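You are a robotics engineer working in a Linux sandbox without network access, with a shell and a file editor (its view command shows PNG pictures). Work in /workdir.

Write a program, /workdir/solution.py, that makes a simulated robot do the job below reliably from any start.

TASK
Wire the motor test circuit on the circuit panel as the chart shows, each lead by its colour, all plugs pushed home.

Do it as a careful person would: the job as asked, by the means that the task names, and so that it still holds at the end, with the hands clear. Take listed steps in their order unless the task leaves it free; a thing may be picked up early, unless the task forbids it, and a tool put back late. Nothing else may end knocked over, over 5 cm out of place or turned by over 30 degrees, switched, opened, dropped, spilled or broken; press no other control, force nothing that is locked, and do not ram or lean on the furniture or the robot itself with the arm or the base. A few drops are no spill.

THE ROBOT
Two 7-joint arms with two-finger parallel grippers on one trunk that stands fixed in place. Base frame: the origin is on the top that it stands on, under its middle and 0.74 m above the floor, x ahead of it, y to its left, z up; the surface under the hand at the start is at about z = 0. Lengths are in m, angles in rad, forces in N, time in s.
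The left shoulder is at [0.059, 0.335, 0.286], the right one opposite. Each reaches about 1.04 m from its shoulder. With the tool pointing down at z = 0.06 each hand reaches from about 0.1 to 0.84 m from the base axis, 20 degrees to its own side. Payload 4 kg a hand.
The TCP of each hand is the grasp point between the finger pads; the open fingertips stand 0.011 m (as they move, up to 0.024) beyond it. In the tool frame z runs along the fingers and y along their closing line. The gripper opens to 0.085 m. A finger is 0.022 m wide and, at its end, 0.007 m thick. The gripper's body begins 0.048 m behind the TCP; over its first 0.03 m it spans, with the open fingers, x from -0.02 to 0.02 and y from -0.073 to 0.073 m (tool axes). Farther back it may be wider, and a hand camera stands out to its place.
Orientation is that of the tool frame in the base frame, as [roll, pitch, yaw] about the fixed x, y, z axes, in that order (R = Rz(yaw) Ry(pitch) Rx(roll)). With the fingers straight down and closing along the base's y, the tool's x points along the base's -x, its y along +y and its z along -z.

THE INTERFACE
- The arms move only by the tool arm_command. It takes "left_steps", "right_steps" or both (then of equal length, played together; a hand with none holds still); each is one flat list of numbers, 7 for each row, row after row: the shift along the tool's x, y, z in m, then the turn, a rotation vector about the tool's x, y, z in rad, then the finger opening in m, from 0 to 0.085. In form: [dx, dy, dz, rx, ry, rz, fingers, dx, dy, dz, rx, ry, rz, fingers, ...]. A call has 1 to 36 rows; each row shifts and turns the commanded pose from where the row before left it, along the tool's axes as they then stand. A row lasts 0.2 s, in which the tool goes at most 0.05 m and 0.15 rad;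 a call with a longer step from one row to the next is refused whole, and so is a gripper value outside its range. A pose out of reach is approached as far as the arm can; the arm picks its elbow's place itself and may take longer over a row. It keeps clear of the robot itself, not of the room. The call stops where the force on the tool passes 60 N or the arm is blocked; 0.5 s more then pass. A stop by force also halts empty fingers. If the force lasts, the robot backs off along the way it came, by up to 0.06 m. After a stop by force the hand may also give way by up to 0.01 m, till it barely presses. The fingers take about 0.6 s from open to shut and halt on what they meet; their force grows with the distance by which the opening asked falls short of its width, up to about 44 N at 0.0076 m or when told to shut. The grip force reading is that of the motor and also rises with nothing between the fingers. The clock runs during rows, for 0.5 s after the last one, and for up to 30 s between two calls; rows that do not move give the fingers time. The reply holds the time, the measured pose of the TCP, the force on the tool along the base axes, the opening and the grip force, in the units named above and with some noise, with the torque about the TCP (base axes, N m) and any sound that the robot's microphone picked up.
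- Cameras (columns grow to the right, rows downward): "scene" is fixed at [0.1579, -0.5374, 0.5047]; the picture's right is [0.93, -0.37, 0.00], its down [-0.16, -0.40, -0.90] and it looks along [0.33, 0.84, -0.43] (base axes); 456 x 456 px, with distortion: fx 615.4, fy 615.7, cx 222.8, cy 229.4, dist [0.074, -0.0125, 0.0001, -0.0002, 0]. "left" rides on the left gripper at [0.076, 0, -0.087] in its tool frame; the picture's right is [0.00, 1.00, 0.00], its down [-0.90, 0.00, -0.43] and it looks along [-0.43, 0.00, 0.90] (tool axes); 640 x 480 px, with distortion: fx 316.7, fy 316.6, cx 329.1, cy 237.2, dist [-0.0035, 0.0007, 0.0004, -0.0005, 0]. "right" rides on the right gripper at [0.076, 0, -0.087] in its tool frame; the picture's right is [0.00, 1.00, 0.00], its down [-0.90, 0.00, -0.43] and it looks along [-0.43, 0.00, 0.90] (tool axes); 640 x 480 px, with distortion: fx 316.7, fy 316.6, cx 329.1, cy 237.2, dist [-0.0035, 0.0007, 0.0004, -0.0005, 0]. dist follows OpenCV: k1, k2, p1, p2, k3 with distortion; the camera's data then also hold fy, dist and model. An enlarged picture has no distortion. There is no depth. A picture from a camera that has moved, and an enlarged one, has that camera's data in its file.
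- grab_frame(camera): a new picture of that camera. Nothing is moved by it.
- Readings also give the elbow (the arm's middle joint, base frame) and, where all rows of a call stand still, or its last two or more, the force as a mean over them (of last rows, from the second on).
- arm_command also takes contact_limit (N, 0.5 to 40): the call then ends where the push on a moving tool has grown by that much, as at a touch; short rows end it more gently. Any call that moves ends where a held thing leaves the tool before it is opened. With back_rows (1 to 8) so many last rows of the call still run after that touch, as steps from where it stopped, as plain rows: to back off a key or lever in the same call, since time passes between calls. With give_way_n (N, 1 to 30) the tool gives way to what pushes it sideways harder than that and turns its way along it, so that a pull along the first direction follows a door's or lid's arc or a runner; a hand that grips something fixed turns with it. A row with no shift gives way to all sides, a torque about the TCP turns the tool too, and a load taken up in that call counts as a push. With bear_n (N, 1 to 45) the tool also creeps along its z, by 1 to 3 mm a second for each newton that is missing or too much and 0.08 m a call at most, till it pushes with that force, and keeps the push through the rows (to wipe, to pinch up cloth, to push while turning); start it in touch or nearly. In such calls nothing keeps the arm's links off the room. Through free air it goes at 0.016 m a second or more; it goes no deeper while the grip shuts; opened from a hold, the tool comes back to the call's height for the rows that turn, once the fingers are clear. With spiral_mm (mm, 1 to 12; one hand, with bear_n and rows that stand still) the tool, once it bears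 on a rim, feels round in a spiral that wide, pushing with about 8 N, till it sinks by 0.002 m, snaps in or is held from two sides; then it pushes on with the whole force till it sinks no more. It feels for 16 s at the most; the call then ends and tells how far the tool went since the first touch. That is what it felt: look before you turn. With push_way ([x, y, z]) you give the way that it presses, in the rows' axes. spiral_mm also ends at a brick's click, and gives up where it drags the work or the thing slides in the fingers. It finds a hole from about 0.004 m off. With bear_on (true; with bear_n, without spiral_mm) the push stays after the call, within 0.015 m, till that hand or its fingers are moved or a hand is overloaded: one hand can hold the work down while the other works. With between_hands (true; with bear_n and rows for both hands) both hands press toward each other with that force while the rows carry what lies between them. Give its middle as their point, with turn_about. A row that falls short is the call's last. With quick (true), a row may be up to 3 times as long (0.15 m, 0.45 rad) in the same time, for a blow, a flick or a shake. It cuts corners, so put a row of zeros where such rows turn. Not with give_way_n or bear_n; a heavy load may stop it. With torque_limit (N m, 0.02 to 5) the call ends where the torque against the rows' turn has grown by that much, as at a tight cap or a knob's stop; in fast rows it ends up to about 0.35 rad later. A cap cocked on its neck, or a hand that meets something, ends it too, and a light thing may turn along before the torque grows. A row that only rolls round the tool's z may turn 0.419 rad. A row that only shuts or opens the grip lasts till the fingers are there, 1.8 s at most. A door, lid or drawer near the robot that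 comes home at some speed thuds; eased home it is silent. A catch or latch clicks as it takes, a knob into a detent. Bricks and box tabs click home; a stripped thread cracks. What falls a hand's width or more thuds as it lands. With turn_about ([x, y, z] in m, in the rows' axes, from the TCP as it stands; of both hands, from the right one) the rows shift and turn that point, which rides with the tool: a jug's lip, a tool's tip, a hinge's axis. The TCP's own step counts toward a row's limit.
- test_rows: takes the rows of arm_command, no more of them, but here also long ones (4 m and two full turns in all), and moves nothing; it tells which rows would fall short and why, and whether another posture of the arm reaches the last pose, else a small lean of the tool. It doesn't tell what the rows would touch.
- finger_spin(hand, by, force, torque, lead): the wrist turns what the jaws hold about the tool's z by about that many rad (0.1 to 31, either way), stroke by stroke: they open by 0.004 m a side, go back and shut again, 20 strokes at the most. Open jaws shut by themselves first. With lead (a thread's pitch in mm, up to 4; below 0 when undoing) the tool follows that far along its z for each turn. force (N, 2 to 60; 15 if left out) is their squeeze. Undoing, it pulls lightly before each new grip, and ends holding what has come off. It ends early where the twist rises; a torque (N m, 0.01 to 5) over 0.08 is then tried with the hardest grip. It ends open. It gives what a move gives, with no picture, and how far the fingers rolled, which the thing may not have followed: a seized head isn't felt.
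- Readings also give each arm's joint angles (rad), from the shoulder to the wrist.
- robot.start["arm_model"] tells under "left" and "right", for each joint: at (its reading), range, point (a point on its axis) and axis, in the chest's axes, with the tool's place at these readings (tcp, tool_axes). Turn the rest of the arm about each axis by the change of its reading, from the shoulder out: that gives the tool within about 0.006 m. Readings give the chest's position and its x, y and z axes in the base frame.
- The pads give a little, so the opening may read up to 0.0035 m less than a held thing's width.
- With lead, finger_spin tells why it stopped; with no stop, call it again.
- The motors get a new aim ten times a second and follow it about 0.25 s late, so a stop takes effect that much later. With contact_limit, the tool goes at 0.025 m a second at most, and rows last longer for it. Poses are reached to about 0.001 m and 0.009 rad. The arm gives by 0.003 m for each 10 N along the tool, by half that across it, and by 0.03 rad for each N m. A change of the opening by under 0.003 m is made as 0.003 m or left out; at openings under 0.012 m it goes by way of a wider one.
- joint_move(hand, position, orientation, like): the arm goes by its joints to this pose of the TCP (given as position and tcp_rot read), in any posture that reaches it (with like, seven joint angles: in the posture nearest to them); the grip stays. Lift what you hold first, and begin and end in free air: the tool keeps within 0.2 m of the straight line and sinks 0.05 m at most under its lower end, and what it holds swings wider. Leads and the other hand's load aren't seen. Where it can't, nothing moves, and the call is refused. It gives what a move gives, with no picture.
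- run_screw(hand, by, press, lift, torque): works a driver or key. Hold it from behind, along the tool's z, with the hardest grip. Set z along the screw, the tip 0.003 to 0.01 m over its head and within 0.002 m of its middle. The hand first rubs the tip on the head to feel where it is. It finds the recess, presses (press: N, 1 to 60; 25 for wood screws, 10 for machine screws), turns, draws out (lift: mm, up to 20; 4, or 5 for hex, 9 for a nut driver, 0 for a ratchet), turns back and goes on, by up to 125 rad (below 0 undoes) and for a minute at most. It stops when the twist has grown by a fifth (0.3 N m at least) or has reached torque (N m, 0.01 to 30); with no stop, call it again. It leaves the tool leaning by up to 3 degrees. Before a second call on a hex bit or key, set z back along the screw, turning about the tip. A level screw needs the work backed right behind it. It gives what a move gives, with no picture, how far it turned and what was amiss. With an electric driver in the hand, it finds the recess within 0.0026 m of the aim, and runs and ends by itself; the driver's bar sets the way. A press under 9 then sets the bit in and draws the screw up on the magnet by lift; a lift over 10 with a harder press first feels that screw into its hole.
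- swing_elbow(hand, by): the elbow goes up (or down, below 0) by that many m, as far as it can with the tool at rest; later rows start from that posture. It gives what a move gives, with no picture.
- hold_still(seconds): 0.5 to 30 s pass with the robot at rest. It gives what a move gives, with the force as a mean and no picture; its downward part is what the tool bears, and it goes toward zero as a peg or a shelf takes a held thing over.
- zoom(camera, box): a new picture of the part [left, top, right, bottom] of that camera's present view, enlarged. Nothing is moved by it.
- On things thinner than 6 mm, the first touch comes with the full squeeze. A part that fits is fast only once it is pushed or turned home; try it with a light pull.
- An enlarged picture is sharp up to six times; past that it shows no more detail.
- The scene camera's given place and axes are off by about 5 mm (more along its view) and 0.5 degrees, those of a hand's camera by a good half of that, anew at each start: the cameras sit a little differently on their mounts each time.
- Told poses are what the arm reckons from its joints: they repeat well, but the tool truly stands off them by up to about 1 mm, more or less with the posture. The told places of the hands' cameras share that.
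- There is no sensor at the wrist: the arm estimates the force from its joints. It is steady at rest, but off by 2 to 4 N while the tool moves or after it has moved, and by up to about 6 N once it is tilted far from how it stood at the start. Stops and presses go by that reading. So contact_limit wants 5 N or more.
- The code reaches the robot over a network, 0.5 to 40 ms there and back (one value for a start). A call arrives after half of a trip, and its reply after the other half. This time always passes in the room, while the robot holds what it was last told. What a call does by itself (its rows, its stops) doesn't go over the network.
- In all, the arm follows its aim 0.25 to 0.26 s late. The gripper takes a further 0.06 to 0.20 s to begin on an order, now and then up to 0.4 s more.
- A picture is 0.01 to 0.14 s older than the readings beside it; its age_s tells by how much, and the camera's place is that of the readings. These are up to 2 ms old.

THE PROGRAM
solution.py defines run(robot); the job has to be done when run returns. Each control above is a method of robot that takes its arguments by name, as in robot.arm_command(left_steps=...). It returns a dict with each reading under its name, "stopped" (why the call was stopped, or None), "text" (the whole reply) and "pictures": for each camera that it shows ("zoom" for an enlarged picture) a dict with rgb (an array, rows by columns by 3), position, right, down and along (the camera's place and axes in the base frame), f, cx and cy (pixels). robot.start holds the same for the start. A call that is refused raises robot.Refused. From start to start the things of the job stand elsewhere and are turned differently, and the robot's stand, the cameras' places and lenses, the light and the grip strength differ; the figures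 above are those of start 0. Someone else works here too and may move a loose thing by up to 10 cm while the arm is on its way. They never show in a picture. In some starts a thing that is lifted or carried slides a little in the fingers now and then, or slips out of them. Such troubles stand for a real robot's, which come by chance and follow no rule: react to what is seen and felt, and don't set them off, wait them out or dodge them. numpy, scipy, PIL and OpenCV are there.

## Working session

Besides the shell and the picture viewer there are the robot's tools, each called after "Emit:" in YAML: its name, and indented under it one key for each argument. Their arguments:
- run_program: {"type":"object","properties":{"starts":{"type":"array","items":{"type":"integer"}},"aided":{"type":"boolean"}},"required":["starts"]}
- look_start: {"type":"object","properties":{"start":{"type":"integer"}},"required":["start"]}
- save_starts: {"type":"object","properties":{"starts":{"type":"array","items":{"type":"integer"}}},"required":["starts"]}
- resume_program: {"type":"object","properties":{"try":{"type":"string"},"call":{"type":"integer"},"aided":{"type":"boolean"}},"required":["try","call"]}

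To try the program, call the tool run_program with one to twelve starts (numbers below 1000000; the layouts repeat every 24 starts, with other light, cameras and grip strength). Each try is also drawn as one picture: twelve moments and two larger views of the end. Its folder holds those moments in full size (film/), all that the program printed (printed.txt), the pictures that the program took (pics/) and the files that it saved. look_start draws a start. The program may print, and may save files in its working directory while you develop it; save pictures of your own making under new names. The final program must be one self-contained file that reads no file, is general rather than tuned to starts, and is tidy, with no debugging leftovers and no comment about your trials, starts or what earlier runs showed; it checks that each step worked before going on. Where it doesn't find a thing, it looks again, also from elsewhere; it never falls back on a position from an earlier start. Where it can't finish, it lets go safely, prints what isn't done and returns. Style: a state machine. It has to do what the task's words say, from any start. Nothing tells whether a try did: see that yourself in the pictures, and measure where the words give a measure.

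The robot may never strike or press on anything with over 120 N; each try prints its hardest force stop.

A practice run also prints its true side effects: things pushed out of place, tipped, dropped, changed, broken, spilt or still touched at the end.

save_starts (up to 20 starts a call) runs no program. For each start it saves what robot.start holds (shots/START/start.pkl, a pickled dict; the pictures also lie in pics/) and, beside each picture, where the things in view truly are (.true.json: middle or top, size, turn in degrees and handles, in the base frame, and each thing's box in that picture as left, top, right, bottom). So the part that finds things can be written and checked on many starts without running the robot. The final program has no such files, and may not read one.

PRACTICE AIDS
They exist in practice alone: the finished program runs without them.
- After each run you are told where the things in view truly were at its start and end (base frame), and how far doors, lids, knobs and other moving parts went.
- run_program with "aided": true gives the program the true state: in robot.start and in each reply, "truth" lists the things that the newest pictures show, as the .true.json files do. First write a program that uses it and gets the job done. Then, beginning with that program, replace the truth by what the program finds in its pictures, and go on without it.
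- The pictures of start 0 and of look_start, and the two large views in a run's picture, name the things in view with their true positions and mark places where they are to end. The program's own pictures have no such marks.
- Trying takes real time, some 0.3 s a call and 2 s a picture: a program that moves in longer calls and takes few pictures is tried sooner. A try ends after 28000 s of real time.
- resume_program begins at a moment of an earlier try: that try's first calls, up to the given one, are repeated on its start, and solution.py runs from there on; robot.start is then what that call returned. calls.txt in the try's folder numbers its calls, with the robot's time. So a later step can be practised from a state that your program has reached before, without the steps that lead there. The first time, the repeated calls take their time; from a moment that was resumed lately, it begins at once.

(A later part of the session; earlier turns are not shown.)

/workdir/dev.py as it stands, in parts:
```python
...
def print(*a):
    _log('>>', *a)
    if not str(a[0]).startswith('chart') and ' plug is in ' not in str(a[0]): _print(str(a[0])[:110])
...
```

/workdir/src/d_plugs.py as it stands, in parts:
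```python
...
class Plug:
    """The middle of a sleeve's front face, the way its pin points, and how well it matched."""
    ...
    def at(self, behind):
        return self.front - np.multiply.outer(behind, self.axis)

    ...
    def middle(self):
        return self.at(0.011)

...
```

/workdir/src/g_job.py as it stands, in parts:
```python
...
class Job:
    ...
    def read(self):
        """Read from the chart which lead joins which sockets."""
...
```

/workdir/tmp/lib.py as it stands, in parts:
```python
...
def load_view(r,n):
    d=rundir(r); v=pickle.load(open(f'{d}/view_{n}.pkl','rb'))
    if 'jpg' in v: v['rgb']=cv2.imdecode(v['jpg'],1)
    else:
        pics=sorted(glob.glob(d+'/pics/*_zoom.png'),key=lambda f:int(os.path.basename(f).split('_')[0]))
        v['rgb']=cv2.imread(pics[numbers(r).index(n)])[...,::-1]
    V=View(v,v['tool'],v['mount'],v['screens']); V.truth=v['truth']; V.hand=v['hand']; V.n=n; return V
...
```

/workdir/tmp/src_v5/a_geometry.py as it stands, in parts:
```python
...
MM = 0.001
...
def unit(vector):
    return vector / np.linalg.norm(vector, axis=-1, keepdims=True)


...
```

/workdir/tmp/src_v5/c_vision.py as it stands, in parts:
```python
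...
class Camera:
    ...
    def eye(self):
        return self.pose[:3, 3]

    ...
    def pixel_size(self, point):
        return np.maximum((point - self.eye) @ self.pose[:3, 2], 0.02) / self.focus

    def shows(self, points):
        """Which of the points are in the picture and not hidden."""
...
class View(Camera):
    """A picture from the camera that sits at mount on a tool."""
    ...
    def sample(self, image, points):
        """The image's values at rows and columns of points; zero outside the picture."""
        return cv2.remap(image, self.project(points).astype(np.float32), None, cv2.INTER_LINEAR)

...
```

View /workdir/tmp/a.png

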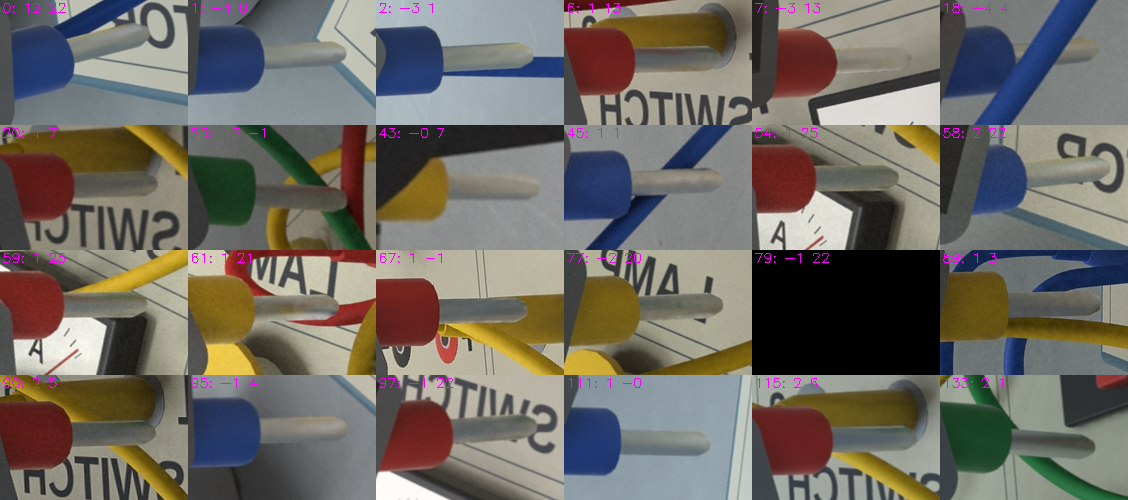

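```bash
cd /workdir; export OMP_NUM_THREADS=1 OPENBLAS_NUM_THREADS=1; cat > tmp/t53.py <<'E'
exec(open('/workdir/tmp/lib.py').read())
D=pickle.load(open('tmp/h1.pkl','rb'))+pickle.load(open('tmp/h2.pkl','rb'))
if not os.path.exists('tmp/h_views.pkl'):
    pickle.dump([(dict(rgb=(v:=load_view(r,b)).rgb.astype(np.uint8),f=v.focus,cx=v.middle[0],cy=v.middle[1]),v.pose,v.screens,load_view(r,a).tool[:3,1]) for r,a,b,*_ in D],open('tmp/h_views.pkl','wb'))
VS=[(View(p,t,np.eye(4),s),j) for p,t,s,j in pickle.load(open('tmp/h_views.pkl','rb'))]
TURNS=np.arange(-24,24.1,1)
def pin_score(view,plug,jaw,k1=5,k2=1.0,k3=3,prior=0.06):
    axes=Rotation.from_rotvec(np.radians(TURNS)[:,None]*jaw).apply(plug.axis)
    sides=unit(np.cross(axes,plug.front-view.eye))
    along,aside=np.arange(3,14.1,0.5)*MM,np.arange(-14,15)*0.25*MM
    pts=plug.front+along[None,:,None,None]*axes[:,None,None]+aside[None,None,:,None]*sides[:,None,None]
    smooth=cv2.GaussianBlur(view.rgb,(0,0),0.2*MM/view.pixel_size(plug.front).item())
    strips=view.sample(smooth,pts.reshape(-1,len(aside),3)).reshape(pts.shape)
    ga,gs=(np.linalg.norm(np.gradient(strips,axis=a),axis=-1) for a in (1,2))
    edge=np.tanh(np.maximum(gs-ga,0)/k1).mean(1); rough=np.tanh(ga/k3/k1).mean(1)
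    sc=np.array([np.sqrt(edge[:,c-8]*edge[:,c+8])-k2*rough[:,c-6:c+7].mean(1)-0.004*(c-14)**2 for c in range(9,20)]).max(0)
    return sc-prior*np.log1p((TURNS/8)**2),axes
tilt=lambda ax: np.degrees(np.arccos(min(-ax[2],1)))
for kw in eval(sys.argv[1]):
  res=[]
  for i,((r,a,b,c,ex,p,t),(v,jaw)) in enumerate(zip(D,VS)):
    p=Plug(**p)
    if not v.shows(p.at(np.array([-0.004,-0.014]))).all(): continue
    E,axes=pin_score(v,p,jaw,**kw); k=E.argmax()
    res.append((i,tilt(p.axis)-t['tilt'],tilt(axes[k])-t['tilt'],t['tilt'],E[k],TURNS[k]))
    if len(sys.argv)>2 and (abs(res[-1][1])>4 or abs(res[-1][2])>2.5): print(r,b,c,np.array(res[-1]).round(2))
  res=np.array(res)
  print(kw,len(res),np.percentile(abs(res[:,1]),[50,75,90,97,100]).round(1),np.percentile(abs(res[:,2]),[50,75,90,97,100]).round(1),np.percentile(res[:,4],[3,10,50,90]).round(2))
E
python tmp/t53.py "[{},dict(k1=3),dict(k1=8),dict(k2=2),dict(k2=0.5),dict(prior=0.02),dict(k3=1.5)]"; python tmp/t53.py "[{}]" v
```

```text
{} 134 [ 1.2  2.   3.5  4.1 11.8] [ 0.7  1.3  2.2 20.3 22.5] [0.29 0.38 0.6  0.83]
{'k1': 3} 134 [ 1.2  2.   3.5  4.1 11.8] [ 0.7  1.3  2.2 20.3 22.5] [0.21 0.33 0.58 0.78]
{'k1': 8} 134 [ 1.2  2.   3.5  4.1 11.8] [ 0.7  1.2  1.8 19.3 22.5] [0.28 0.38 0.61 0.84]
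{'k2': 2} 134 [ 1.2  2.   3.5  4.1 11.8] [ 0.6  1.2  2.1 20.3 22.5] [-0.01  0.14  0.41  0.72]
{'k2': 0.5} 134 [ 1.2  2.   3.5  4.1 11.8] [ 0.7  1.5  2.4 20.3 22.5] [0.41 0.51 0.7  0.89]
{'prior': 0.02} 134 [ 1.2  2.   3.5  4.1 11.8] [ 0.8  1.5  2.6 20.3 22.5] [0.29 0.4  0.61 0.85]
{'k3': 1.5} 134 [ 1.2  2.   3.5  4.1 11.8] [ 0.7  1.3  2.1 20.3 22.5] [0.14 0.26 0.5  0.73]
027:35 49 blue [ 0.   11.84 20.84  1.    0.5  -9.  ]
027:29 359 green [16.   -4.08 -1.13  5.    0.82  3.  ]
027:39 282 red [ 21.     0.75  19.28   1.     0.79 -22.  ]
027:43 360 yellow [41.   -4.07 -2.08  5.    0.7   2.  ]
024:37 239 red [46.    6.91 -0.53  1.    0.48 -8.  ]
024:47 122 blue [50.    2.39  4.66  0.    0.38  7.  ]
024:47 164 blue [51.   -3.94  2.98  5.    0.4   7.  ]
024:47 263 yellow [53.   -0.43 22.52  1.    0.1  24.  ]
026:47 663 blue [ 58.     2.26  20.26   2.     0.37 -18.  ]
021:12 91 blue [64.   -1.18  2.73  2.    0.31  4.  ]
021:13 48 yellow [71.    3.87  4.87  2.    0.29  1.  ]
021:16 377 green [85.    1.71 20.31  1.    0.   24.  ]
021:18 120 red [ 97.    -1.13  21.78   3.     0.44 -23.  ]
021:21 213 yellow [114.     0.79   2.69   2.     0.81  -2.  ]
021:22 276 red [122.    -4.58   0.41   6.     0.71   5.  ]
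{} 134 [ 1.2  2.   3.5  4.1 11.8] [ 0.7  1.3  2.2 20.3 22.5] [0.29 0.38 0.6  0.83]
```

```bash
cd /workdir && ls && wc -l src/*.py && cat build.sh && ls runs | tail -20
```

```text
build.sh
dev.py
exp1.py
exp2.py
exp3.py
exp4.py
exp5.py
exp6.py
exp7.py
exp8.py
expA.py
lib0.py
pics
resume.py
runs
shots
solution.py
src
start0
tmp
   183 src/a_geometry.py
   199 src/b_arm.py
   358 src/c_vision.py
   286 src/d_plugs.py
   335 src/e_rig.py
   274 src/f_plans.py
   725 src/g_job.py
  2360 total
#!/bin/bash
# build.sh [dev]
cd /workdir; python - "$@" <<'P'
import glob,sys
s='\n\n\n'.join(open(f).read().strip('\n') for f in sorted(glob.glob('src/*.py')))+'\n'
for extra in sys.argv[1:]: s+=open(extra+'.py').read()
open('solution.py','w').write(s); compile(s,'solution.py','exec'); print(s.count('\n'),'lines')
P
021_start13
021_start16
021_start17
021_start18
021_start20
021_start21
021_start22
021_start23
022_start13
023_start13
024_start37
024_start47
025_start47
026_start47
027_start28
027_start29
027_start35
027_start39
027_start40
027_start43
```

```bash
cd /workdir && cat src/g_job.py
```

```text
# ---------------------------------------------------------------- the job

@dataclass
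class Errand:
    """One plug on its way to a socket."""
    colour: str
    socket: str
    plug: Plug
    pinch: Pinch = None
    direct: bool = True
    layings: int = 0


class Job:
    """The state machine: each state is a method that gives the next state."""

    MOST_STEPS, MOST_TROUBLES = 400, 40

    def __init__(self, robot):
        self.room = Room()
        self.rig = Rig(robot, self.room)
        self.planner = Planner(self.rig)
        self.wiring = None
        self.seated = []
        self.loose = {}
        self.views = []
        self.errand = None
        self.holder, self.held = None, None
        self.failed = []
        self.unchecked = []
        self.retaken = []

    def run(self):
        state, troubles = self.survey, 0
        for _ in range(self.MOST_STEPS):
            try:
                state = state()
            except Trouble as trouble:
                troubles += 1
                print(f"{state.__name__}: {trouble}")
                state = self.recover if self.wiring else state
            if state is None or troubles > self.MOST_TROUBLES:
                break
        self.finish()

    # ------------------------------------------------------------ what is known

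    @property
    def standing(self):
        return [Plug(self.room.socket(name), -UP) for name in self.seated]

    def other_plugs(self, plug=None):
        return self.standing + [each for plugs in self.loose.values() for each in plugs if each is not plug]

    def open_sockets(self, colour):
        return sorted((name for name in self.wiring[colour] if name not in self.seated),
                      key=lambda name: SOCKETS[name][0])

    def colour_of(self, socket):
        return next(colour for colour, ends in self.wiring.items() if socket in ends)

    def leash(self, colour):
        """The top of a lead's seated plug and how far the other plug may go from it."""
        for name in self.wiring[colour]:
            if name in self.seated:
                return self.room.socket(name) + PLUG_BODY * UP, LEASH
        return None

    @property
    def socket_points(self):
        return place(self.room.panel, SOCKET_POINTS)

    def check_hold(self):
        if not 0.004 < self.rig.width(self.holder) < 0.0155:
            raise Trouble(f"the {self.holder} hand does not hold the {self.errand.colour} plug")

    # ------------------------------------------------------------ getting to know the room

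    def survey(self):
        """Find the walls, the panel and the chart, roughly."""
        rig, room = self.rig, self.room
        for hand in OTHER:
            rig.grip(hand, NARROW)
        starts = {hand: rig.pose(hand) for hand in OTHER}
        shifts = ((0, 0, 0), (-0.07, 0, 0), (0.06, -0.04, 0), (-0.07, -0.1, 0), (0, -0.1, 0), (-0.05, -0.2, 0.02),
                  (-0.07, 0.08, 0))
        views = []
        for shift, hand in itertools.product(shifts, OTHER):
            if any(shift):
                found = rig.route(rig.stance(hand), shifted(starts[hand], shift), rig.stance(OTHER[hand]))
                if not found or shift[1 if hand == "left" else 0] > 0:
                    continue
                rig.move(hand, found[0])
            views.append(view := rig.look(hand))
            if hand == "right" or any(shift):
                room.panel = search_panel(view) if room.panel is None else room.panel
                room.chart = search_chart(view) if room.chart is None else room.chart
            self.find_walls(views, hand)
            if room.panel is not None and room.chart is not None and len(room.walls) == 2:
                return self.calibrate
        raise Trouble("the walls, the panel and the chart were not all found")

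    def find_walls(self, views, hand):
        """Look for the left wall in the left hand's newest view, and for the back wall in all views."""
        walls = self.room.walls
        if "left" not in walls and hand == "left":
            offsets = views[-1].eye[1] + 0.05, 1.0
            if wall := find_wall(views[-1:], np.arange(86, 94.1, 0.5), offsets, (-0.62, -0.1), 0.11):
                walls["left"] = wall
        elif "left" in walls and "back" not in walls:
            normal, offset = walls["left"]
            for view in views:
                view.screens += self.room.screens()
            if wall := find_wall(views, [azimuth(normal) - 90], (0.55, 0.95), (-0.6, offset - 0.02), 0.15):
                walls["back"] = wall

    def calibrate(self):
        """Measure how the cameras sit on the hands, from several views of the sockets."""
        rig, room, sightings = self.rig, self.room, []
        for hand, tops in (("right", (180, 90, 0)), ("left", (90, 0, -90))):
            if np.linalg.norm(rig.pose(OTHER[hand])[:2, 3] - room.panel[:2, 3]) < 0.3:
                rig.make_room(OTHER[hand], room.panel[:3, 3])
            for top in tops:
                if rig.take_view(hand, self.socket_points, -UP, 0.27, heading(top)):
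                    view = rig.look(hand, self.socket_points, 0.03)
                    pose = search_panel(view, room.panel)
                    pose = search_panel(rig.look(hand)) if pose is None else pose
                    if pose is not None:
                        if gap(pose, room.panel)[0] > 0.02:
                            sightings.clear()
                        room.panel = pose
                        sightings.append((hand, view, panel_collars(view, pose)))
            rig.raise_elbow(hand)
        counts = [sum(np.isfinite(pixels).sum() // 2 for each, _, pixels in sightings if each == hand)
                  for hand in OTHER]
        if min(counts) < 14:
            raise Trouble("too few sockets were seen")
        mounts, panel, miss = calibrate(sightings, room.panel)
        if miss > 0.2 * MM:
            raise Trouble("the views of the panel disagree")
        rig.mount, room.panel = mounts, panel
        room.labels = photograph_labels([view for _, view, _ in sightings], panel)
        return self.read

    def read(self):
        """Read from the chart which lead joins which sockets."""
        rig, room = self.rig, self.room
        for hand, turn, down in (("left", -15, 45), ("right", 10, 45), ("right", 20, 30), ("left", -25, 30)):
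            dots = place(room.chart @ CHART_FACE, DOT_POINTS)
            corners = place(room.chart @ CHART_FACE, grid((-0.2, 0.2), (0.01, 0.25)).reshape(-1, 3))
            sight = heading(azimuth(room.chart[:3, 1]) + turn, down)
            if not rig.take_view(hand, np.vstack([dots, dots, corners]), sight, 0.34):
                rig.make_room(hand, dots.mean(0))
                continue
            view = rig.look(hand, corners, 0.02)
            chart = search_chart(view)
            if chart is not None:
                room.chart, self.wiring = chart, read_chart(view, chart)
            if self.wiring:
                print("chart:", "; ".join(f"{colour} {a} to {b}" for colour, (a, b) in self.wiring.items()))
                return self.watch
            rig.make_room(hand, dots.mean(0))
        raise Trouble("the chart could not be read")

    # ------------------------------------------------------------ choosing a plug

    def zones(self):
        """Patches of the table to look over, the likeliest first."""
        x, y = self.room.panel[:2, 3]
        beside = (y + PANEL_HALF[0] + self.room.walls["left"][1]) / 2 - 0.03
        patch = grid(np.linspace(-1, 1, 5), np.linspace(-1, 1, 5)).reshape(-1, 3)
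        for middle, half in (((0.34, beside, 0), 0.17), ((x, y + 0.08, FACE), 0.14), ((0.22, beside, 0), 0.12),
                             ((0.5, beside, 0), 0.12), ((x, y - 0.1, FACE), 0.15), ((0.34, beside, 0), 0.1)):
            points = middle + half * patch
            yield points[(self.room.side_distance(points) > 0.02) & (self.room.ground_distance(points) > -MM)]

    def look_over(self, points):
        """Views of these points from both hands."""
        rig = self.rig
        sights = {"right": heading(75, 48), "left": heading(-60, 80)}
        for hand in OTHER:
            rig.raise_elbow(hand)
        stuck = [hand for hand in OTHER if not rig.take_view(hand, points, sights[hand], 0.38)]
        for hand in stuck:
            rig.take_view(hand, points, sights[hand], 0.34)
        for hand in OTHER:
            rig.unroll(hand)
        self.relocate_panel(*sorted(OTHER, key=lambda hand: -rig.camera(hand).shows(self.socket_points).sum()))
        return [rig.look(hand, points, 0.05) for hand in OTHER]

    def relocate_panel(self, *hands):
        """Measure the panel's pose anew with the first of these hands' cameras that shows it; gives that view."""
        hands = [hand for hand in hands if self.rig.camera(hand).shows(self.socket_points).sum() > 1]
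        for points, hand in itertools.product((self.socket_points, None), hands):
            view = self.rig.look(hand, points, 0.03)
            if (pose := locate_panel(view, self.room.panel, self.room.labels)) is not None:
                self.room.panel = pose
                return view
        return None

    def find_panel(self, busy):
        """Measure the panel's pose with a busy hand's camera, else with the other hand's; gives that view."""
        if view := self.relocate_panel(busy):
            return view
        free = OTHER[busy]
        sight = heading(azimuth(self.room.panel[:3, 3] - self.rig.pose(free)[:3, 3]), 60)
        self.rig.take_view(free, self.socket_points, sight, 0.3)
        return self.relocate_panel(free)

    def watch(self):
        """Find the loose plugs and choose the next one; a lead that is begun comes first."""
        if "pop" in self.rig.heard:
            self.unchecked = sorted({*self.unchecked, *self.seated})
            self.rig.heard.remove("pop")
        if self.unchecked:
            return self.inspect
        if len(self.seated) == 2 * len(self.wiring):
            return None
        begun = [name for name in self.seated if self.open_sockets(self.colour_of(name))]
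        urgent = [name for name in begun if self.retaken.count(name) < 3]
        for points in self.zones():
            self.views = self.look_over(points)
            self.loose = {colour: find_plugs(self.views, colour, self.room, self.standing)[:count]
                          for colour in self.wiring if (count := len(self.open_sockets(colour)))}
            self.errand = self.choose([self.colour_of(name) for name in urgent] or list(self.loose))
            if self.errand:
                return self.approach
        if urgent:
            self.errand = Errand(self.colour_of(urgent[0]), urgent[0], Plug(self.room.socket(urgent[0]), -UP))
            return self.unplug
        self.unchecked = [name for colour in self.wiring for name in self.open_sockets(colour)]
        self.failed.clear()
        self.retaken.clear()
        raise Trouble("no plug was found that a hand can take")

    def crowding(self, colour, plug):
        """How much of other leads lies on and beside a plug's sleeve."""
        aside = unit(np.cross(plug.axis, UP))
        points = plug.at(np.arange(-0.016, 0.03, 0.002))[:, None] + np.outer(np.arange(-7, 8) * 0.002, aside)
        return self.views[0].sample(self.views[0].foreign(colour), points).mean()

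    def choose(self, colours):
        """An errand for one of these leads: straight to a socket if that can be done, else to a better place.

        A lead that spans the panel comes last, as its cord will lie over other sockets.
        """
        def cost(colour, plug):
            span = np.linalg.norm(np.subtract(*(SOCKETS[name] for name in self.wiring[colour])))
            return (np.linalg.norm(plug.middle - self.room.panel[:3, 3]) + 2 * self.crowding(colour, plug)
                    - 0.3 * plug.match + 0.15 * len(self.failures_near(plug)) + 0.6 * (span > 0.15))

        plugs = sorted(((colour, plug) for colour in colours for plug in self.loose[colour]),
                       key=lambda pair: cost(*pair))
        for direct, margin in ((True, MM), (False, MM), (True, -0.008), (False, -0.008)):
            for colour, plug in plugs:
                socket = self.open_sockets(colour)[0]
                if pinch := self.find_pinch(colour, socket, plug, direct, margin):
                    return Errand(colour, socket, plug, pinch, direct)
        return None

    def failures_near(self, plug):
        return [pinch for each, pinch in self.failed if np.linalg.norm(each.middle - plug.middle) < 0.015]

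    def has_room(self, plug, grip, margin):
        """Whether the gripper keeps this margin to the other plugs on its last way to a grip."""
        return grip is not None and plug_clearance([grip, grip @ motion(-0.012 * UP)],
                                                   self.other_plugs(plug)) >= margin

    def find_pinch(self, colour, socket, plug, direct, margin):
        rig, failed, tries = self.rig, self.failures_near(plug), {hand: 0 for hand in OTHER}
        if len(failed) >= 5 or direct and sum(pinch.bite == BITE for pinch in failed) >= 2:
            return None
        aside = functools.cache(lambda hand: (rig.way_out(hand, plug.front) or (None, rig.stance(hand)))[1])
        for pinch in pinches(plug, direct):
            if pinch in failed or tries[pinch.hand] >= 8:
                continue
            grip, stance = pinch.pose(plug, self.room), rig.stance(pinch.hand)
            if not self.has_room(plug, grip, margin) or not self.planner.reach_down(stance, grip, None):
                continue
            tries[pinch.hand] += 1
            taker = rig.stance(OTHER[pinch.hand])
            found = (self.planner.reach_down(stance, grip, taker)
                     or self.planner.reach_down(stance, grip, taker := aside(taker.hand)))
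            if found and (not direct or self.planner.meeting(found[1], between_jaws(plug.moved(inverse(grip))),
                                                             taker, socket, self.standing, self.leash(colour))):
                return pinch
        return None

    # ------------------------------------------------------------ moving a plug

    def with_room(self, hand, point, plan):
        """What plan, a function of both arms' stances, gives; the other hand makes room if need be."""
        rig = self.rig
        if not (found := plan(rig.stance(hand), rig.stance(OTHER[hand]))):
            rig.make_room(OTHER[hand], point)
            if not (found := plan(rig.stance(hand), rig.stance(OTHER[hand]))):
                rig.raise_elbow(hand)
                found = plan(rig.stance(hand), rig.stance(OTHER[hand]))
        return found

    def look_closely(self, hand, colour, seen):
        """The plug under a hand, measured anew; if it is doubtful, the hand looks from a second place."""
        rig, room, pose = self.rig, self.room, self.rig.pose(hand)
        views = [rig.look(hand, seen.ends, 0.02), *self.views]
        plug = find_again(views, colour, room, self.standing, seen)
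< truncated lines 306-421 >
            rig.go(taker, rig.pose(giver) @ meeting.takeover.pose(self.held) @ APPROACH)
            if not (plug := self.measure_held(taker, attempt > 0)):
                twists.append(meeting.takeover.twist)
            elif found := self.takeover_grip(meeting.takeover.twist, plug):
                break
            rig.back_off(taker)
        else:
            raise Trouble(f"the {errand.colour} plug is not offered well")
        path, grip = found
        rig.move(taker, path)
        rig.line(taker, grip, 0.004, contact_limit=9)
        rig.trim(taker, grip)
        held = between_jaws(plug.moved(inverse(rig.pose(taker))))
        rig.grip(taker, 0)
        if not 0.007 < rig.width(taker) < 0.0135:
            raise Trouble(f"the {taker} hand missed the plug")
        self.holder, self.held = taker, held
        rig.grip(giver, NARROW)
        rig.line(giver, rig.pose(giver) @ HOVER, 0.02)
        self.check_hold()
        self.failed.pop()
        return self.insert

    def insert(self):
        """Carry the plug over its socket, clear that of cords, push the plug home and let it go."""
        rig, errand, hand = self.rig, self.errand, self.holder
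        avoided, strokes, pushes = [], 0, 0
        for attempt in range(10):
            socket = self.room.socket(errand.socket)
            found = self.with_room(hand, socket, lambda arm, other: self.planner.insertion(
                arm, self.held, errand.socket, self.standing, other, self.leash(errand.colour), avoided))
            if not found or pushes > 3:
                break
            path, camera = found
            rig.move(hand, path)
            self.check_hold()
            if not (view := self.find_panel(hand)):
                avoided.append(camera)
                continue
            if np.linalg.norm(self.room.socket(errand.socket) - socket) > 0.01:
                continue
            self.view_from_side(attempt - strokes)
            if not self.measure_held(hand, attempt - strokes > 1):
                continue
            if not rig.trace(rig.stance(hand), chain(rig.pose(hand), self.over_socket(0, camera)), None):
                continue
            if cord := strokes < 4 and self.cord_in_way(view, pushes > 0):
                self.push_aside(camera, *cord, turned=strokes == 2)
                strokes += 1
                continue
            if pushes:
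                self.push_aside(camera, heading(camera + 90 + 90 * pushes), 0, turned=False)
            self.unchecked = [errand.socket]
            if self.feel_in(camera) and self.push_home() and (self.held_height < 0.0022 or pushes > 1):
                return self.let_stand
            self.draw_out()
            avoided += [camera] * (pushes > 0)
            pushes += 1
        self.failed.append((errand.plug, errand.pinch))
        raise Trouble(f"the {errand.colour} plug did not go into {errand.socket}")

    def over_socket(self, height, camera):
        return self.planner.upright(self.held, self.errand.socket, height, camera)

    @property
    def held_height(self):
        return place(self.rig.pose(self.holder), self.held.front)[2] - FACE

    def cord_in_way(self, view, suspected):
        """Where a cord lies across the errand's socket; unless one is suspected, the free hand has to see it too."""
        socket = self.room.socket(self.errand.socket)
        if not (cord := cord_across([view], socket)):
            return None
        second = self.rig.look(OTHER[self.holder], socket[None], 0.03)
        if second.shows(socket + 0.012 * LIES[:24]).all():
            return cord_across([view, second], socket)
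        return cord if suspected else None

    def push_aside(self, camera, way, distance, turned):
        """Let the pin push a cord off the socket: the way that has more room, or else, if turned, the other."""
        rig, hand = self.rig, self.holder
        onward, back = (self.planner.stroke(self.held, self.errand.socket, camera, sign * way, sign * distance,
                                            self.standing) for sign in (1, -1))
        stroke = onward if (len(onward) + 2 * distance / MM + 2 > len(back)) != turned else back
        if stroke:
            rig.line(hand, shifted(stroke[0], 0.006 * UP), 0.015)
            rig.play(hand, stroke, contact_limit=8)
            rig.line(hand, shifted(rig.pose(hand), 0.012 * UP), 0.006)

    def feel_in(self, camera):
        """Feel for the hole with light touches of the pin; tells whether the pin went in."""
        rig, hand = self.rig, self.holder
        above, inside = self.over_socket(PIN + 0.004, camera), self.over_socket(PIN - 0.005, camera)
        rig.line(hand, above, 0.015)
        for offset in place(on_table(0, 0, np.radians(camera)), PROBES):
            start = shifted(above, offset)
            if self.held_height < PIN + 0.003:
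                rig.move(hand, chain(rig.pose(hand), shifted(rig.pose(hand), 0.004 * UP), start, pace=0.005))
            rig.trim(hand, start)
            rig.play(hand, sweep(start, shifted(inside, offset), 0.002), contact_limit=7)
            if not PIN - 0.0018 < self.held_height < PIN + 0.0025:
                return self.held_height < PIN
        return False

    def push_home(self):
        """Press the held plug down, harder each time, till it is heard to snap in; tells whether it did.

        The hand gives way sideways, so that the pin does not jam.
        """
        rig, still, way = self.rig, [np.zeros(6)] * 8, self.held.axis.tolist()
        rig.heard.discard("snap")
        for force in (16, 21, 26, 32):
            rig.command(self.holder, still, bear_n=force, push_way=way, give_way_n=2)
            self.check_hold()
            if "snap" in rig.heard or not -0.005 < self.held_height < PIN - 0.0018:
                break
        rig.command(self.holder, still, bear_n=2, push_way=way)
        return "snap" in rig.heard

    def draw_out(self):
        """Draw the held plug up out of its socket."""
        rig, pose = self.rig, self.rig.pose(self.holder)
        rig.move(self.holder, chain(pose, shifted(pose, 0.02 * UP), pace=0.005)
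                 + chain(shifted(pose, 0.02 * UP), shifted(pose, 0.07 * UP), pace=0.015))
        self.check_hold()
        self.unchecked = []
        rig.heard.discard("pop")

    def let_stand(self):
        """Let go of a plug that is home; after the last one, all are to be checked."""
        self.seated.append(self.errand.socket)
        self.unchecked = list(self.seated) if len(self.seated) == 2 * len(self.wiring) else []
        print(f"{self.errand.colour} plug is in {self.errand.socket}")
        self.release()
        return self.watch

    def release(self):
        """Open the holding hand and draw it back, away from the cord and up out of its reach."""
        rig, hand = self.rig, self.holder
        rig.grip(hand, NARROW)
        self.holder = self.held = None
        pose = rig.pose(hand)
        path = chain(pose, pose @ motion((0.004, 0, -0.03)), raised(pose @ motion((0.02, 0, -0.08))), pace=0.02)
        if rig.trace(rig.stance(hand), path, rig.stance(OTHER[hand])):
            rig.move(hand, path)
        rig.back_off(hand)
        pose = rig.pose(hand)
        path = sweep(pose, shifted(pose, max(0.23 - pose[2, 3], 0.01) * UP), 0.025)
        if rig.trace(rig.stance(hand), path, rig.stance(OTHER[hand])):
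            rig.play(hand, path)

    def lay_down(self):
        """Put the held plug down at a place where it is easy to take."""
        rig, errand, hand = self.rig, self.errand, self.holder
        errand.layings += 1
        found = errand.layings < 3 and self.with_room(
            hand, rig.pose(hand)[:3, 3], lambda arm, other: self.planner.laying(
                arm, self.held, other, self.other_plugs(errand.plug), self.leash(errand.colour),
                [plug for plug, _ in self.failed]))
        if found:
            path, pose = found
            rig.move(hand, path)
            rig.play(hand, sweep(rig.pose(hand), pose, 0.005), contact_limit=8)
            if gap(rig.pose(hand), pose)[0] > 0.025:
                self.failed.append((self.held.moved(pose), None))
                raise Trouble("the hand met something on its way down")
        else:
            self.sink(hand)
        self.release()
        return self.watch

    def sink(self, hand):
        """Lower the held plug as far as there is room under the hand."""
        rig, stance = self.rig, self.rig.stance(hand)
        for depth in np.arange(self.held.moved(stance.pose).ends[:, 2].min() - 0.004, 0.01, -0.008):
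            path = sweep(stance.pose, shifted(stance.pose, -depth * UP), 0.005)
            if plug_clearance(path, self.standing) > 0.004 and rig.trace(stance, path, rig.stance(OTHER[hand])):
                rig.play(hand, path, contact_limit=7)
                return

    def free_hands(self):
        """Draw both hands back; they open, unless one still holds a plug that is not in a socket."""
        rig = self.rig
        if self.holder and (rig.width(self.holder) < 0.003 or self.unchecked):
            self.holder = self.held = None
        for hand in sorted(OTHER, key=lambda each: each == self.holder):
            if hand != self.holder:
                rig.grip(hand, NARROW)
            rig.back_off(hand)

    def recover(self):
        """Free the hands after a step has failed.

        A plug that is still held is to be put down; on the spot, if the panel has been drawn along.
        """
        self.free_hands()
        if not self.holder:
            return self.watch
        before = self.room.panel
        self.find_panel(self.holder)
        if gap(self.room.panel, before)[0] > 0.02:
            self.errand.layings = 2
        return self.lay_down

    # ------------------------------------------------------------ plugs that stand in sockets

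    def take_standing(self, hands):
        """Shut one of these hands on the errand's plug where it stands, from a new side each time."""
        rig, errand = self.rig, self.errand
        self.held = Plug(np.array([0.003, 0, FINGERTIP + 0.012]), heading(0, -75))
        self.retaken.append(errand.socket)
        first = 135 * self.retaken.count(errand.socket)
        for hand, camera in itertools.product(hands, range(first, first + 360, 45)):
            grip = self.over_socket(errand.plug.front[2] - FACE, camera)
            others = [plug for plug in self.standing if np.linalg.norm(plug.front - errand.plug.front) > 0.015]
            if plug_clearance([grip], others) > 0.002 and self.planner.reach_down(rig.stance(hand), grip, None):
                if found := self.with_room(hand, errand.plug.front,
                                           lambda arm, other: self.planner.reach_down(arm, grip, other)):
                    break
        else:
            raise Trouble(f"the plug in {errand.socket} cannot be reached")
        rig.move(hand, found[0])
        if self.relocate_panel(hand):
            grip = self.over_socket(errand.plug.front[2] - FACE, camera)
        rig.line(hand, grip, 0.005, contact_limit=8)
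        self.unchecked = [errand.socket]
        rig.grip(hand, 0)
        if not 0.008 < rig.width(hand) < 0.0128:
            raise Trouble(f"the fingers did not shut on the plug in {errand.socket} alone")
        self.holder = hand

    def unplug(self):
        """Take a lead's first plug out again and draw the lead aside, as its other plug cannot be taken."""
        self.take_standing(["left"])
        self.seated.remove(self.errand.socket)
        self.failed.clear()
        self.draw_out()
        self.rig.make_room(self.holder, self.room.panel[:3, 3])
        self.check_hold()
        return self.lay_down

    # ------------------------------------------------------------ the end

    def inspect(self):
        """Look whether plugs stand in the sockets that are still to be checked, and are home.

        A plug that has snapped in counts as home unless it is seen to stand high or to be gone.
        """
        rig, room, heights, empty = self.rig, self.room, {}, set()

        def is_home(name):
            return name in self.seated and name not in empty and heights.get(name, 0) < 0.0055

        for hand, turn, down in (("right", 35, 48), ("left", -45, 48), ("right", 80, 42), ("left", -80, 42),
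                                 ("right", 0, 55), ("left", 0, 55)):
            doubtful = [name for name in self.unchecked if name not in empty
                        and (name not in heights or name in self.seated and not is_home(name))]
            if not doubtful:
                break
            points = np.array([room.socket(name) + height * UP for name in doubtful for height in (0.003, 0.03)])
            sight = heading(azimuth(room.panel[:3, 1]) + turn, down)
            rig.make_room(OTHER[hand], room.panel[:3, 3])
            if not rig.take_view(hand, points, sight, 0.28) or not self.relocate_panel(hand):
                continue
            for name in doubtful:
                view = rig.look(hand, Plug(room.socket(name), -UP).ends, 0.015)
                if (height := standing_height(view, self.colour_of(name), room.socket(name))) is not None:
                    heights[name] = min(height, heights.get(name, 1))
                elif np.isfinite(find_discs(view, room.panel, [SOCKETS[name]], COLLAR)).all():
                    empty.add(name)
        self.seated = [name for name in self.seated if name not in self.unchecked or is_home(name)]
        self.unchecked = [name for name in heights if name not in self.seated and name not in empty]
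        if not self.unchecked:
            return self.watch
        name = self.unchecked[0]
        self.errand = Errand(self.colour_of(name), name, Plug(room.socket(name) + heights[name] * UP, -UP))
        return self.press

    def press(self):
        """Take a plug that stands in its socket without being home, and push it down or put it in anew."""
        self.take_standing(["right", "left"])
        if self.push_home():
            return self.let_stand
        self.draw_out()
        return self.insert

    def finish(self):
        """Leave the hands empty and clear, and tell what is not done."""
        for step in (self.free_hands, self.lay_down, self.release):
            if self.room.panel is not None and (self.holder or step == self.free_hands):
                try:
                    step()
                except Trouble as trouble:
                    print(f"finish: {trouble}")
        missing = [f"{colour} plug in {name}" for colour in self.wiring or () for name in self.open_sockets(colour)]
        missing += [f"check of {name}" for name in self.unchecked]
        if not self.wiring:
            print("not done: the chart was not read, and no lead is wired")
        else:
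            print(f"not done: {', '.join(missing)}" if missing else "done: all plugs are home")


def run(robot):
    Job(robot).run()
```

```bash
cd /workdir && sed -n 300,425p src/g_job.py
```

```text
    def look_closely(self, hand, colour, seen):
        """The plug under a hand, measured anew; if it is doubtful, the hand looks from a second place."""
        rig, room, pose = self.rig, self.room, self.rig.pose(hand)
        views = [rig.look(hand, seen.ends, 0.02), *self.views]
        plug = find_again(views, colour, room, self.standing, seen)
        if plug and plug.match > 0.42 and in_stereo(views, plug):
            return plug
        for shift in ((-0.03, 0.045, -0.01), (-0.03, -0.045, -0.01), (-0.055, 0, -0.01)):
            path = chain(pose, pose @ motion(shift), pose, pace=0.02)
            if rig.trace(rig.stance(hand), path, rig.stance(OTHER[hand])):
                rig.line(hand, pose @ motion(shift), 0.02)
                views[1:] = [rig.look(hand, seen.ends, 0.02)]
                rig.line(hand, pose, 0.02)
                return find_again(views, colour, room, self.standing, seen) or plug
        return plug

    def approach(self):
        """Go over the chosen plug and look at it closely; choose anew if it lies otherwise."""
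        rig, room = self.rig, self.room
        for _ in range(3):
            errand, seen = self.errand, self.errand.plug
            hand, grip = errand.pinch.hand, errand.pinch.pose(seen, room)
            self.failed.append((seen, errand.pinch))
            found = self.with_room(hand, seen.front, lambda arm, other: self.planner.reach_down(arm, grip, other))
            if not found:
                raise Trouble("the way to the plug is not free")
            rig.move(hand, found[0])
            if not (plug := self.look_closely(hand, errand.colour, seen)):
                raise Trouble(f"the {errand.colour} plug is not where it was seen")
            errand.plug = plug
            self.loose[errand.colour] = [plug] + [
                each for each in self.loose[errand.colour]
                if each is not seen and np.linalg.norm(each.middle - plug.middle) > 0.009]
            if np.linalg.norm(plug.ends - seen.ends, axis=1).max() > 0.015:
                self.failed.pop()
            elif (grip := errand.pinch.pose(plug, room)) is not None and self.with_room(
                    hand, plug.front, lambda arm, other: rig.trace(arm, chain(arm.pose, grip), other)):
                return self.pick
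            rig.back_off(hand)
            self.errand = self.choose([errand.colour])
            if not self.errand:
                break
        raise Trouble("no grip was found for the plug")

    def pick(self):
        """Take the plug under the hand and lift it."""
        rig, errand, hand = self.rig, self.errand, self.errand.pinch.hand
        grip = errand.pinch.pose(errand.plug, self.room)
        rig.line(hand, grip @ motion(-0.016 * UP), 0.005, contact_limit=10)
        if rig.play(hand, sweep(rig.pose(hand), grip, 0.004), contact_limit=8):
            rig.line(hand, rig.pose(hand) @ motion(-1.5 * MM * UP))
        if place(inverse(grip), rig.pose(hand)[:3, 3])[2] < -0.0045:
            return self.shove
        held = between_jaws(errand.plug.moved(inverse(rig.pose(hand))))
        rig.grip(hand, 0)
        if not 0.004 < rig.width(hand) < 0.0128:
            return self.shove
        self.holder, self.held = hand, held
        rig.move(hand, chain(rig.pose(hand), grip @ HOVER, raised(grip @ HOVER), pace=0.02))
        self.check_hold()
        return self.hand_over if errand.direct and rig.width(hand) > 0.0085 else self.lay_down

    def shove(self):
        """The fingers did not get the plug alone; if another lies against it, push it back along its length."""
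        rig, plug, pinch, hand = self.rig, self.errand.plug, self.errand.pinch, self.errand.pinch.hand
        rig.grip(hand, NARROW)
        rig.line(hand, pinch.pose(plug, self.room) @ HOVER, 0.02)
        if (away := free_side(rig.look(hand, plug.ends, 0.02), plug)) is None:
            raise Trouble(f"the fingers did not shut on the {self.errand.colour} plug alone")
        stroke = self.planner.shoving(rig.stance(hand), pinch, plug, away, rig.stance(OTHER[hand]), self.standing)
        if not stroke:
            raise Trouble("two plugs lie together, with no room to part them")
        rig.grip(hand, 0)
        rig.move(hand, chain(rig.pose(hand), stroke[0] @ HOVER, stroke[0] @ motion(-0.016 * UP), pace=0.02))
        rig.line(hand, stroke[0], 0.004, contact_limit=8)
        rig.play(hand, stroke[1:], contact_limit=7)
        rig.line(hand, rig.pose(hand) @ HOVER, 0.02)
        return self.recover

    def measure_held(self, first, lenient):
        """Where the held plug is, trusting the first hand's camera most; None if it is not seen."""
        rig, pose = self.rig, self.rig.pose(self.holder)
        expected = self.held.moved(pose)
        views = [rig.look(hand, expected.ends, 0.012) for hand in (first, OTHER[first])]
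        plug = refit_plug(views, self.errand.colour, expected, pose[:3, 1], lenient)
        if plug is not None:
            self.held = between_jaws(plug.moved(inverse(pose)))
        return plug

    def view_from_side(self, attempt):
        """Let the free hand's camera see the held plug about along the line of the jaws, anew at each attempt."""
        rig, pose, hand = self.rig, self.rig.pose(self.holder), OTHER[self.holder]
        side = pose[:3, 1] * np.sign(pose[:3, 1] @ (pose[:3, 3] - rig.pose(hand)[:3, 3]))
        turn, down = ((0, 35), (25, 45), (-25, 28))[attempt % 3]
        watched = self.held.moved(pose).at(np.linspace(-0.04, 0.005, 6))
        rig.take_view(hand, watched, heading(azimuth(side) + turn, down), 0.25)

    def takeover_grip(self, twist, plug):
        """The taker's path to just behind the held plug, and its grip; or None."""
        rig, giver = self.rig, self.rig.stance(self.holder)
        taker = rig.stance(OTHER[self.holder])
        for lean in (20, 15, 10, 4):
            if (grip := Takeover(twist, lean).pose(self.held)) is not None:
                grip = shifted(giver.pose @ grip, plug.front - place(giver.pose, self.held.front))
                path = chain(taker.pose, grip @ APPROACH, grip @ motion((0.004, 0, -0.012)), pace=0.02)
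                if rig.trace(taker, path + [grip], giver):
                    return path, grip
        return None

    def hand_over(self):
        """Pass the plug to the other hand, which takes it from behind."""
        rig, errand, giver, taker = self.rig, self.errand, self.holder, OTHER[self.holder]
        twists = []
        for attempt in range(3):
            takeovers = [each for each in TAKEOVERS + STRAIGHT_TAKEOVERS if each.twist not in twists]
            meeting = self.with_room(giver, rig.pose(giver)[:3, 3], lambda arm, other: self.planner.meeting(
                arm, self.held, other, errand.socket, self.standing, self.leash(errand.colour), takeovers))
            if not meeting:
                raise Trouble("the hands cannot meet")
            rig.move(giver, meeting.path)
            self.check_hold()
            rig.go(taker, rig.pose(giver) @ meeting.takeover.pose(self.held) @ APPROACH)
            if not (plug := self.measure_held(taker, attempt > 0)):
                twists.append(meeting.takeover.twist)
            elif found := self.takeover_grip(meeting.takeover.twist, plug):
```

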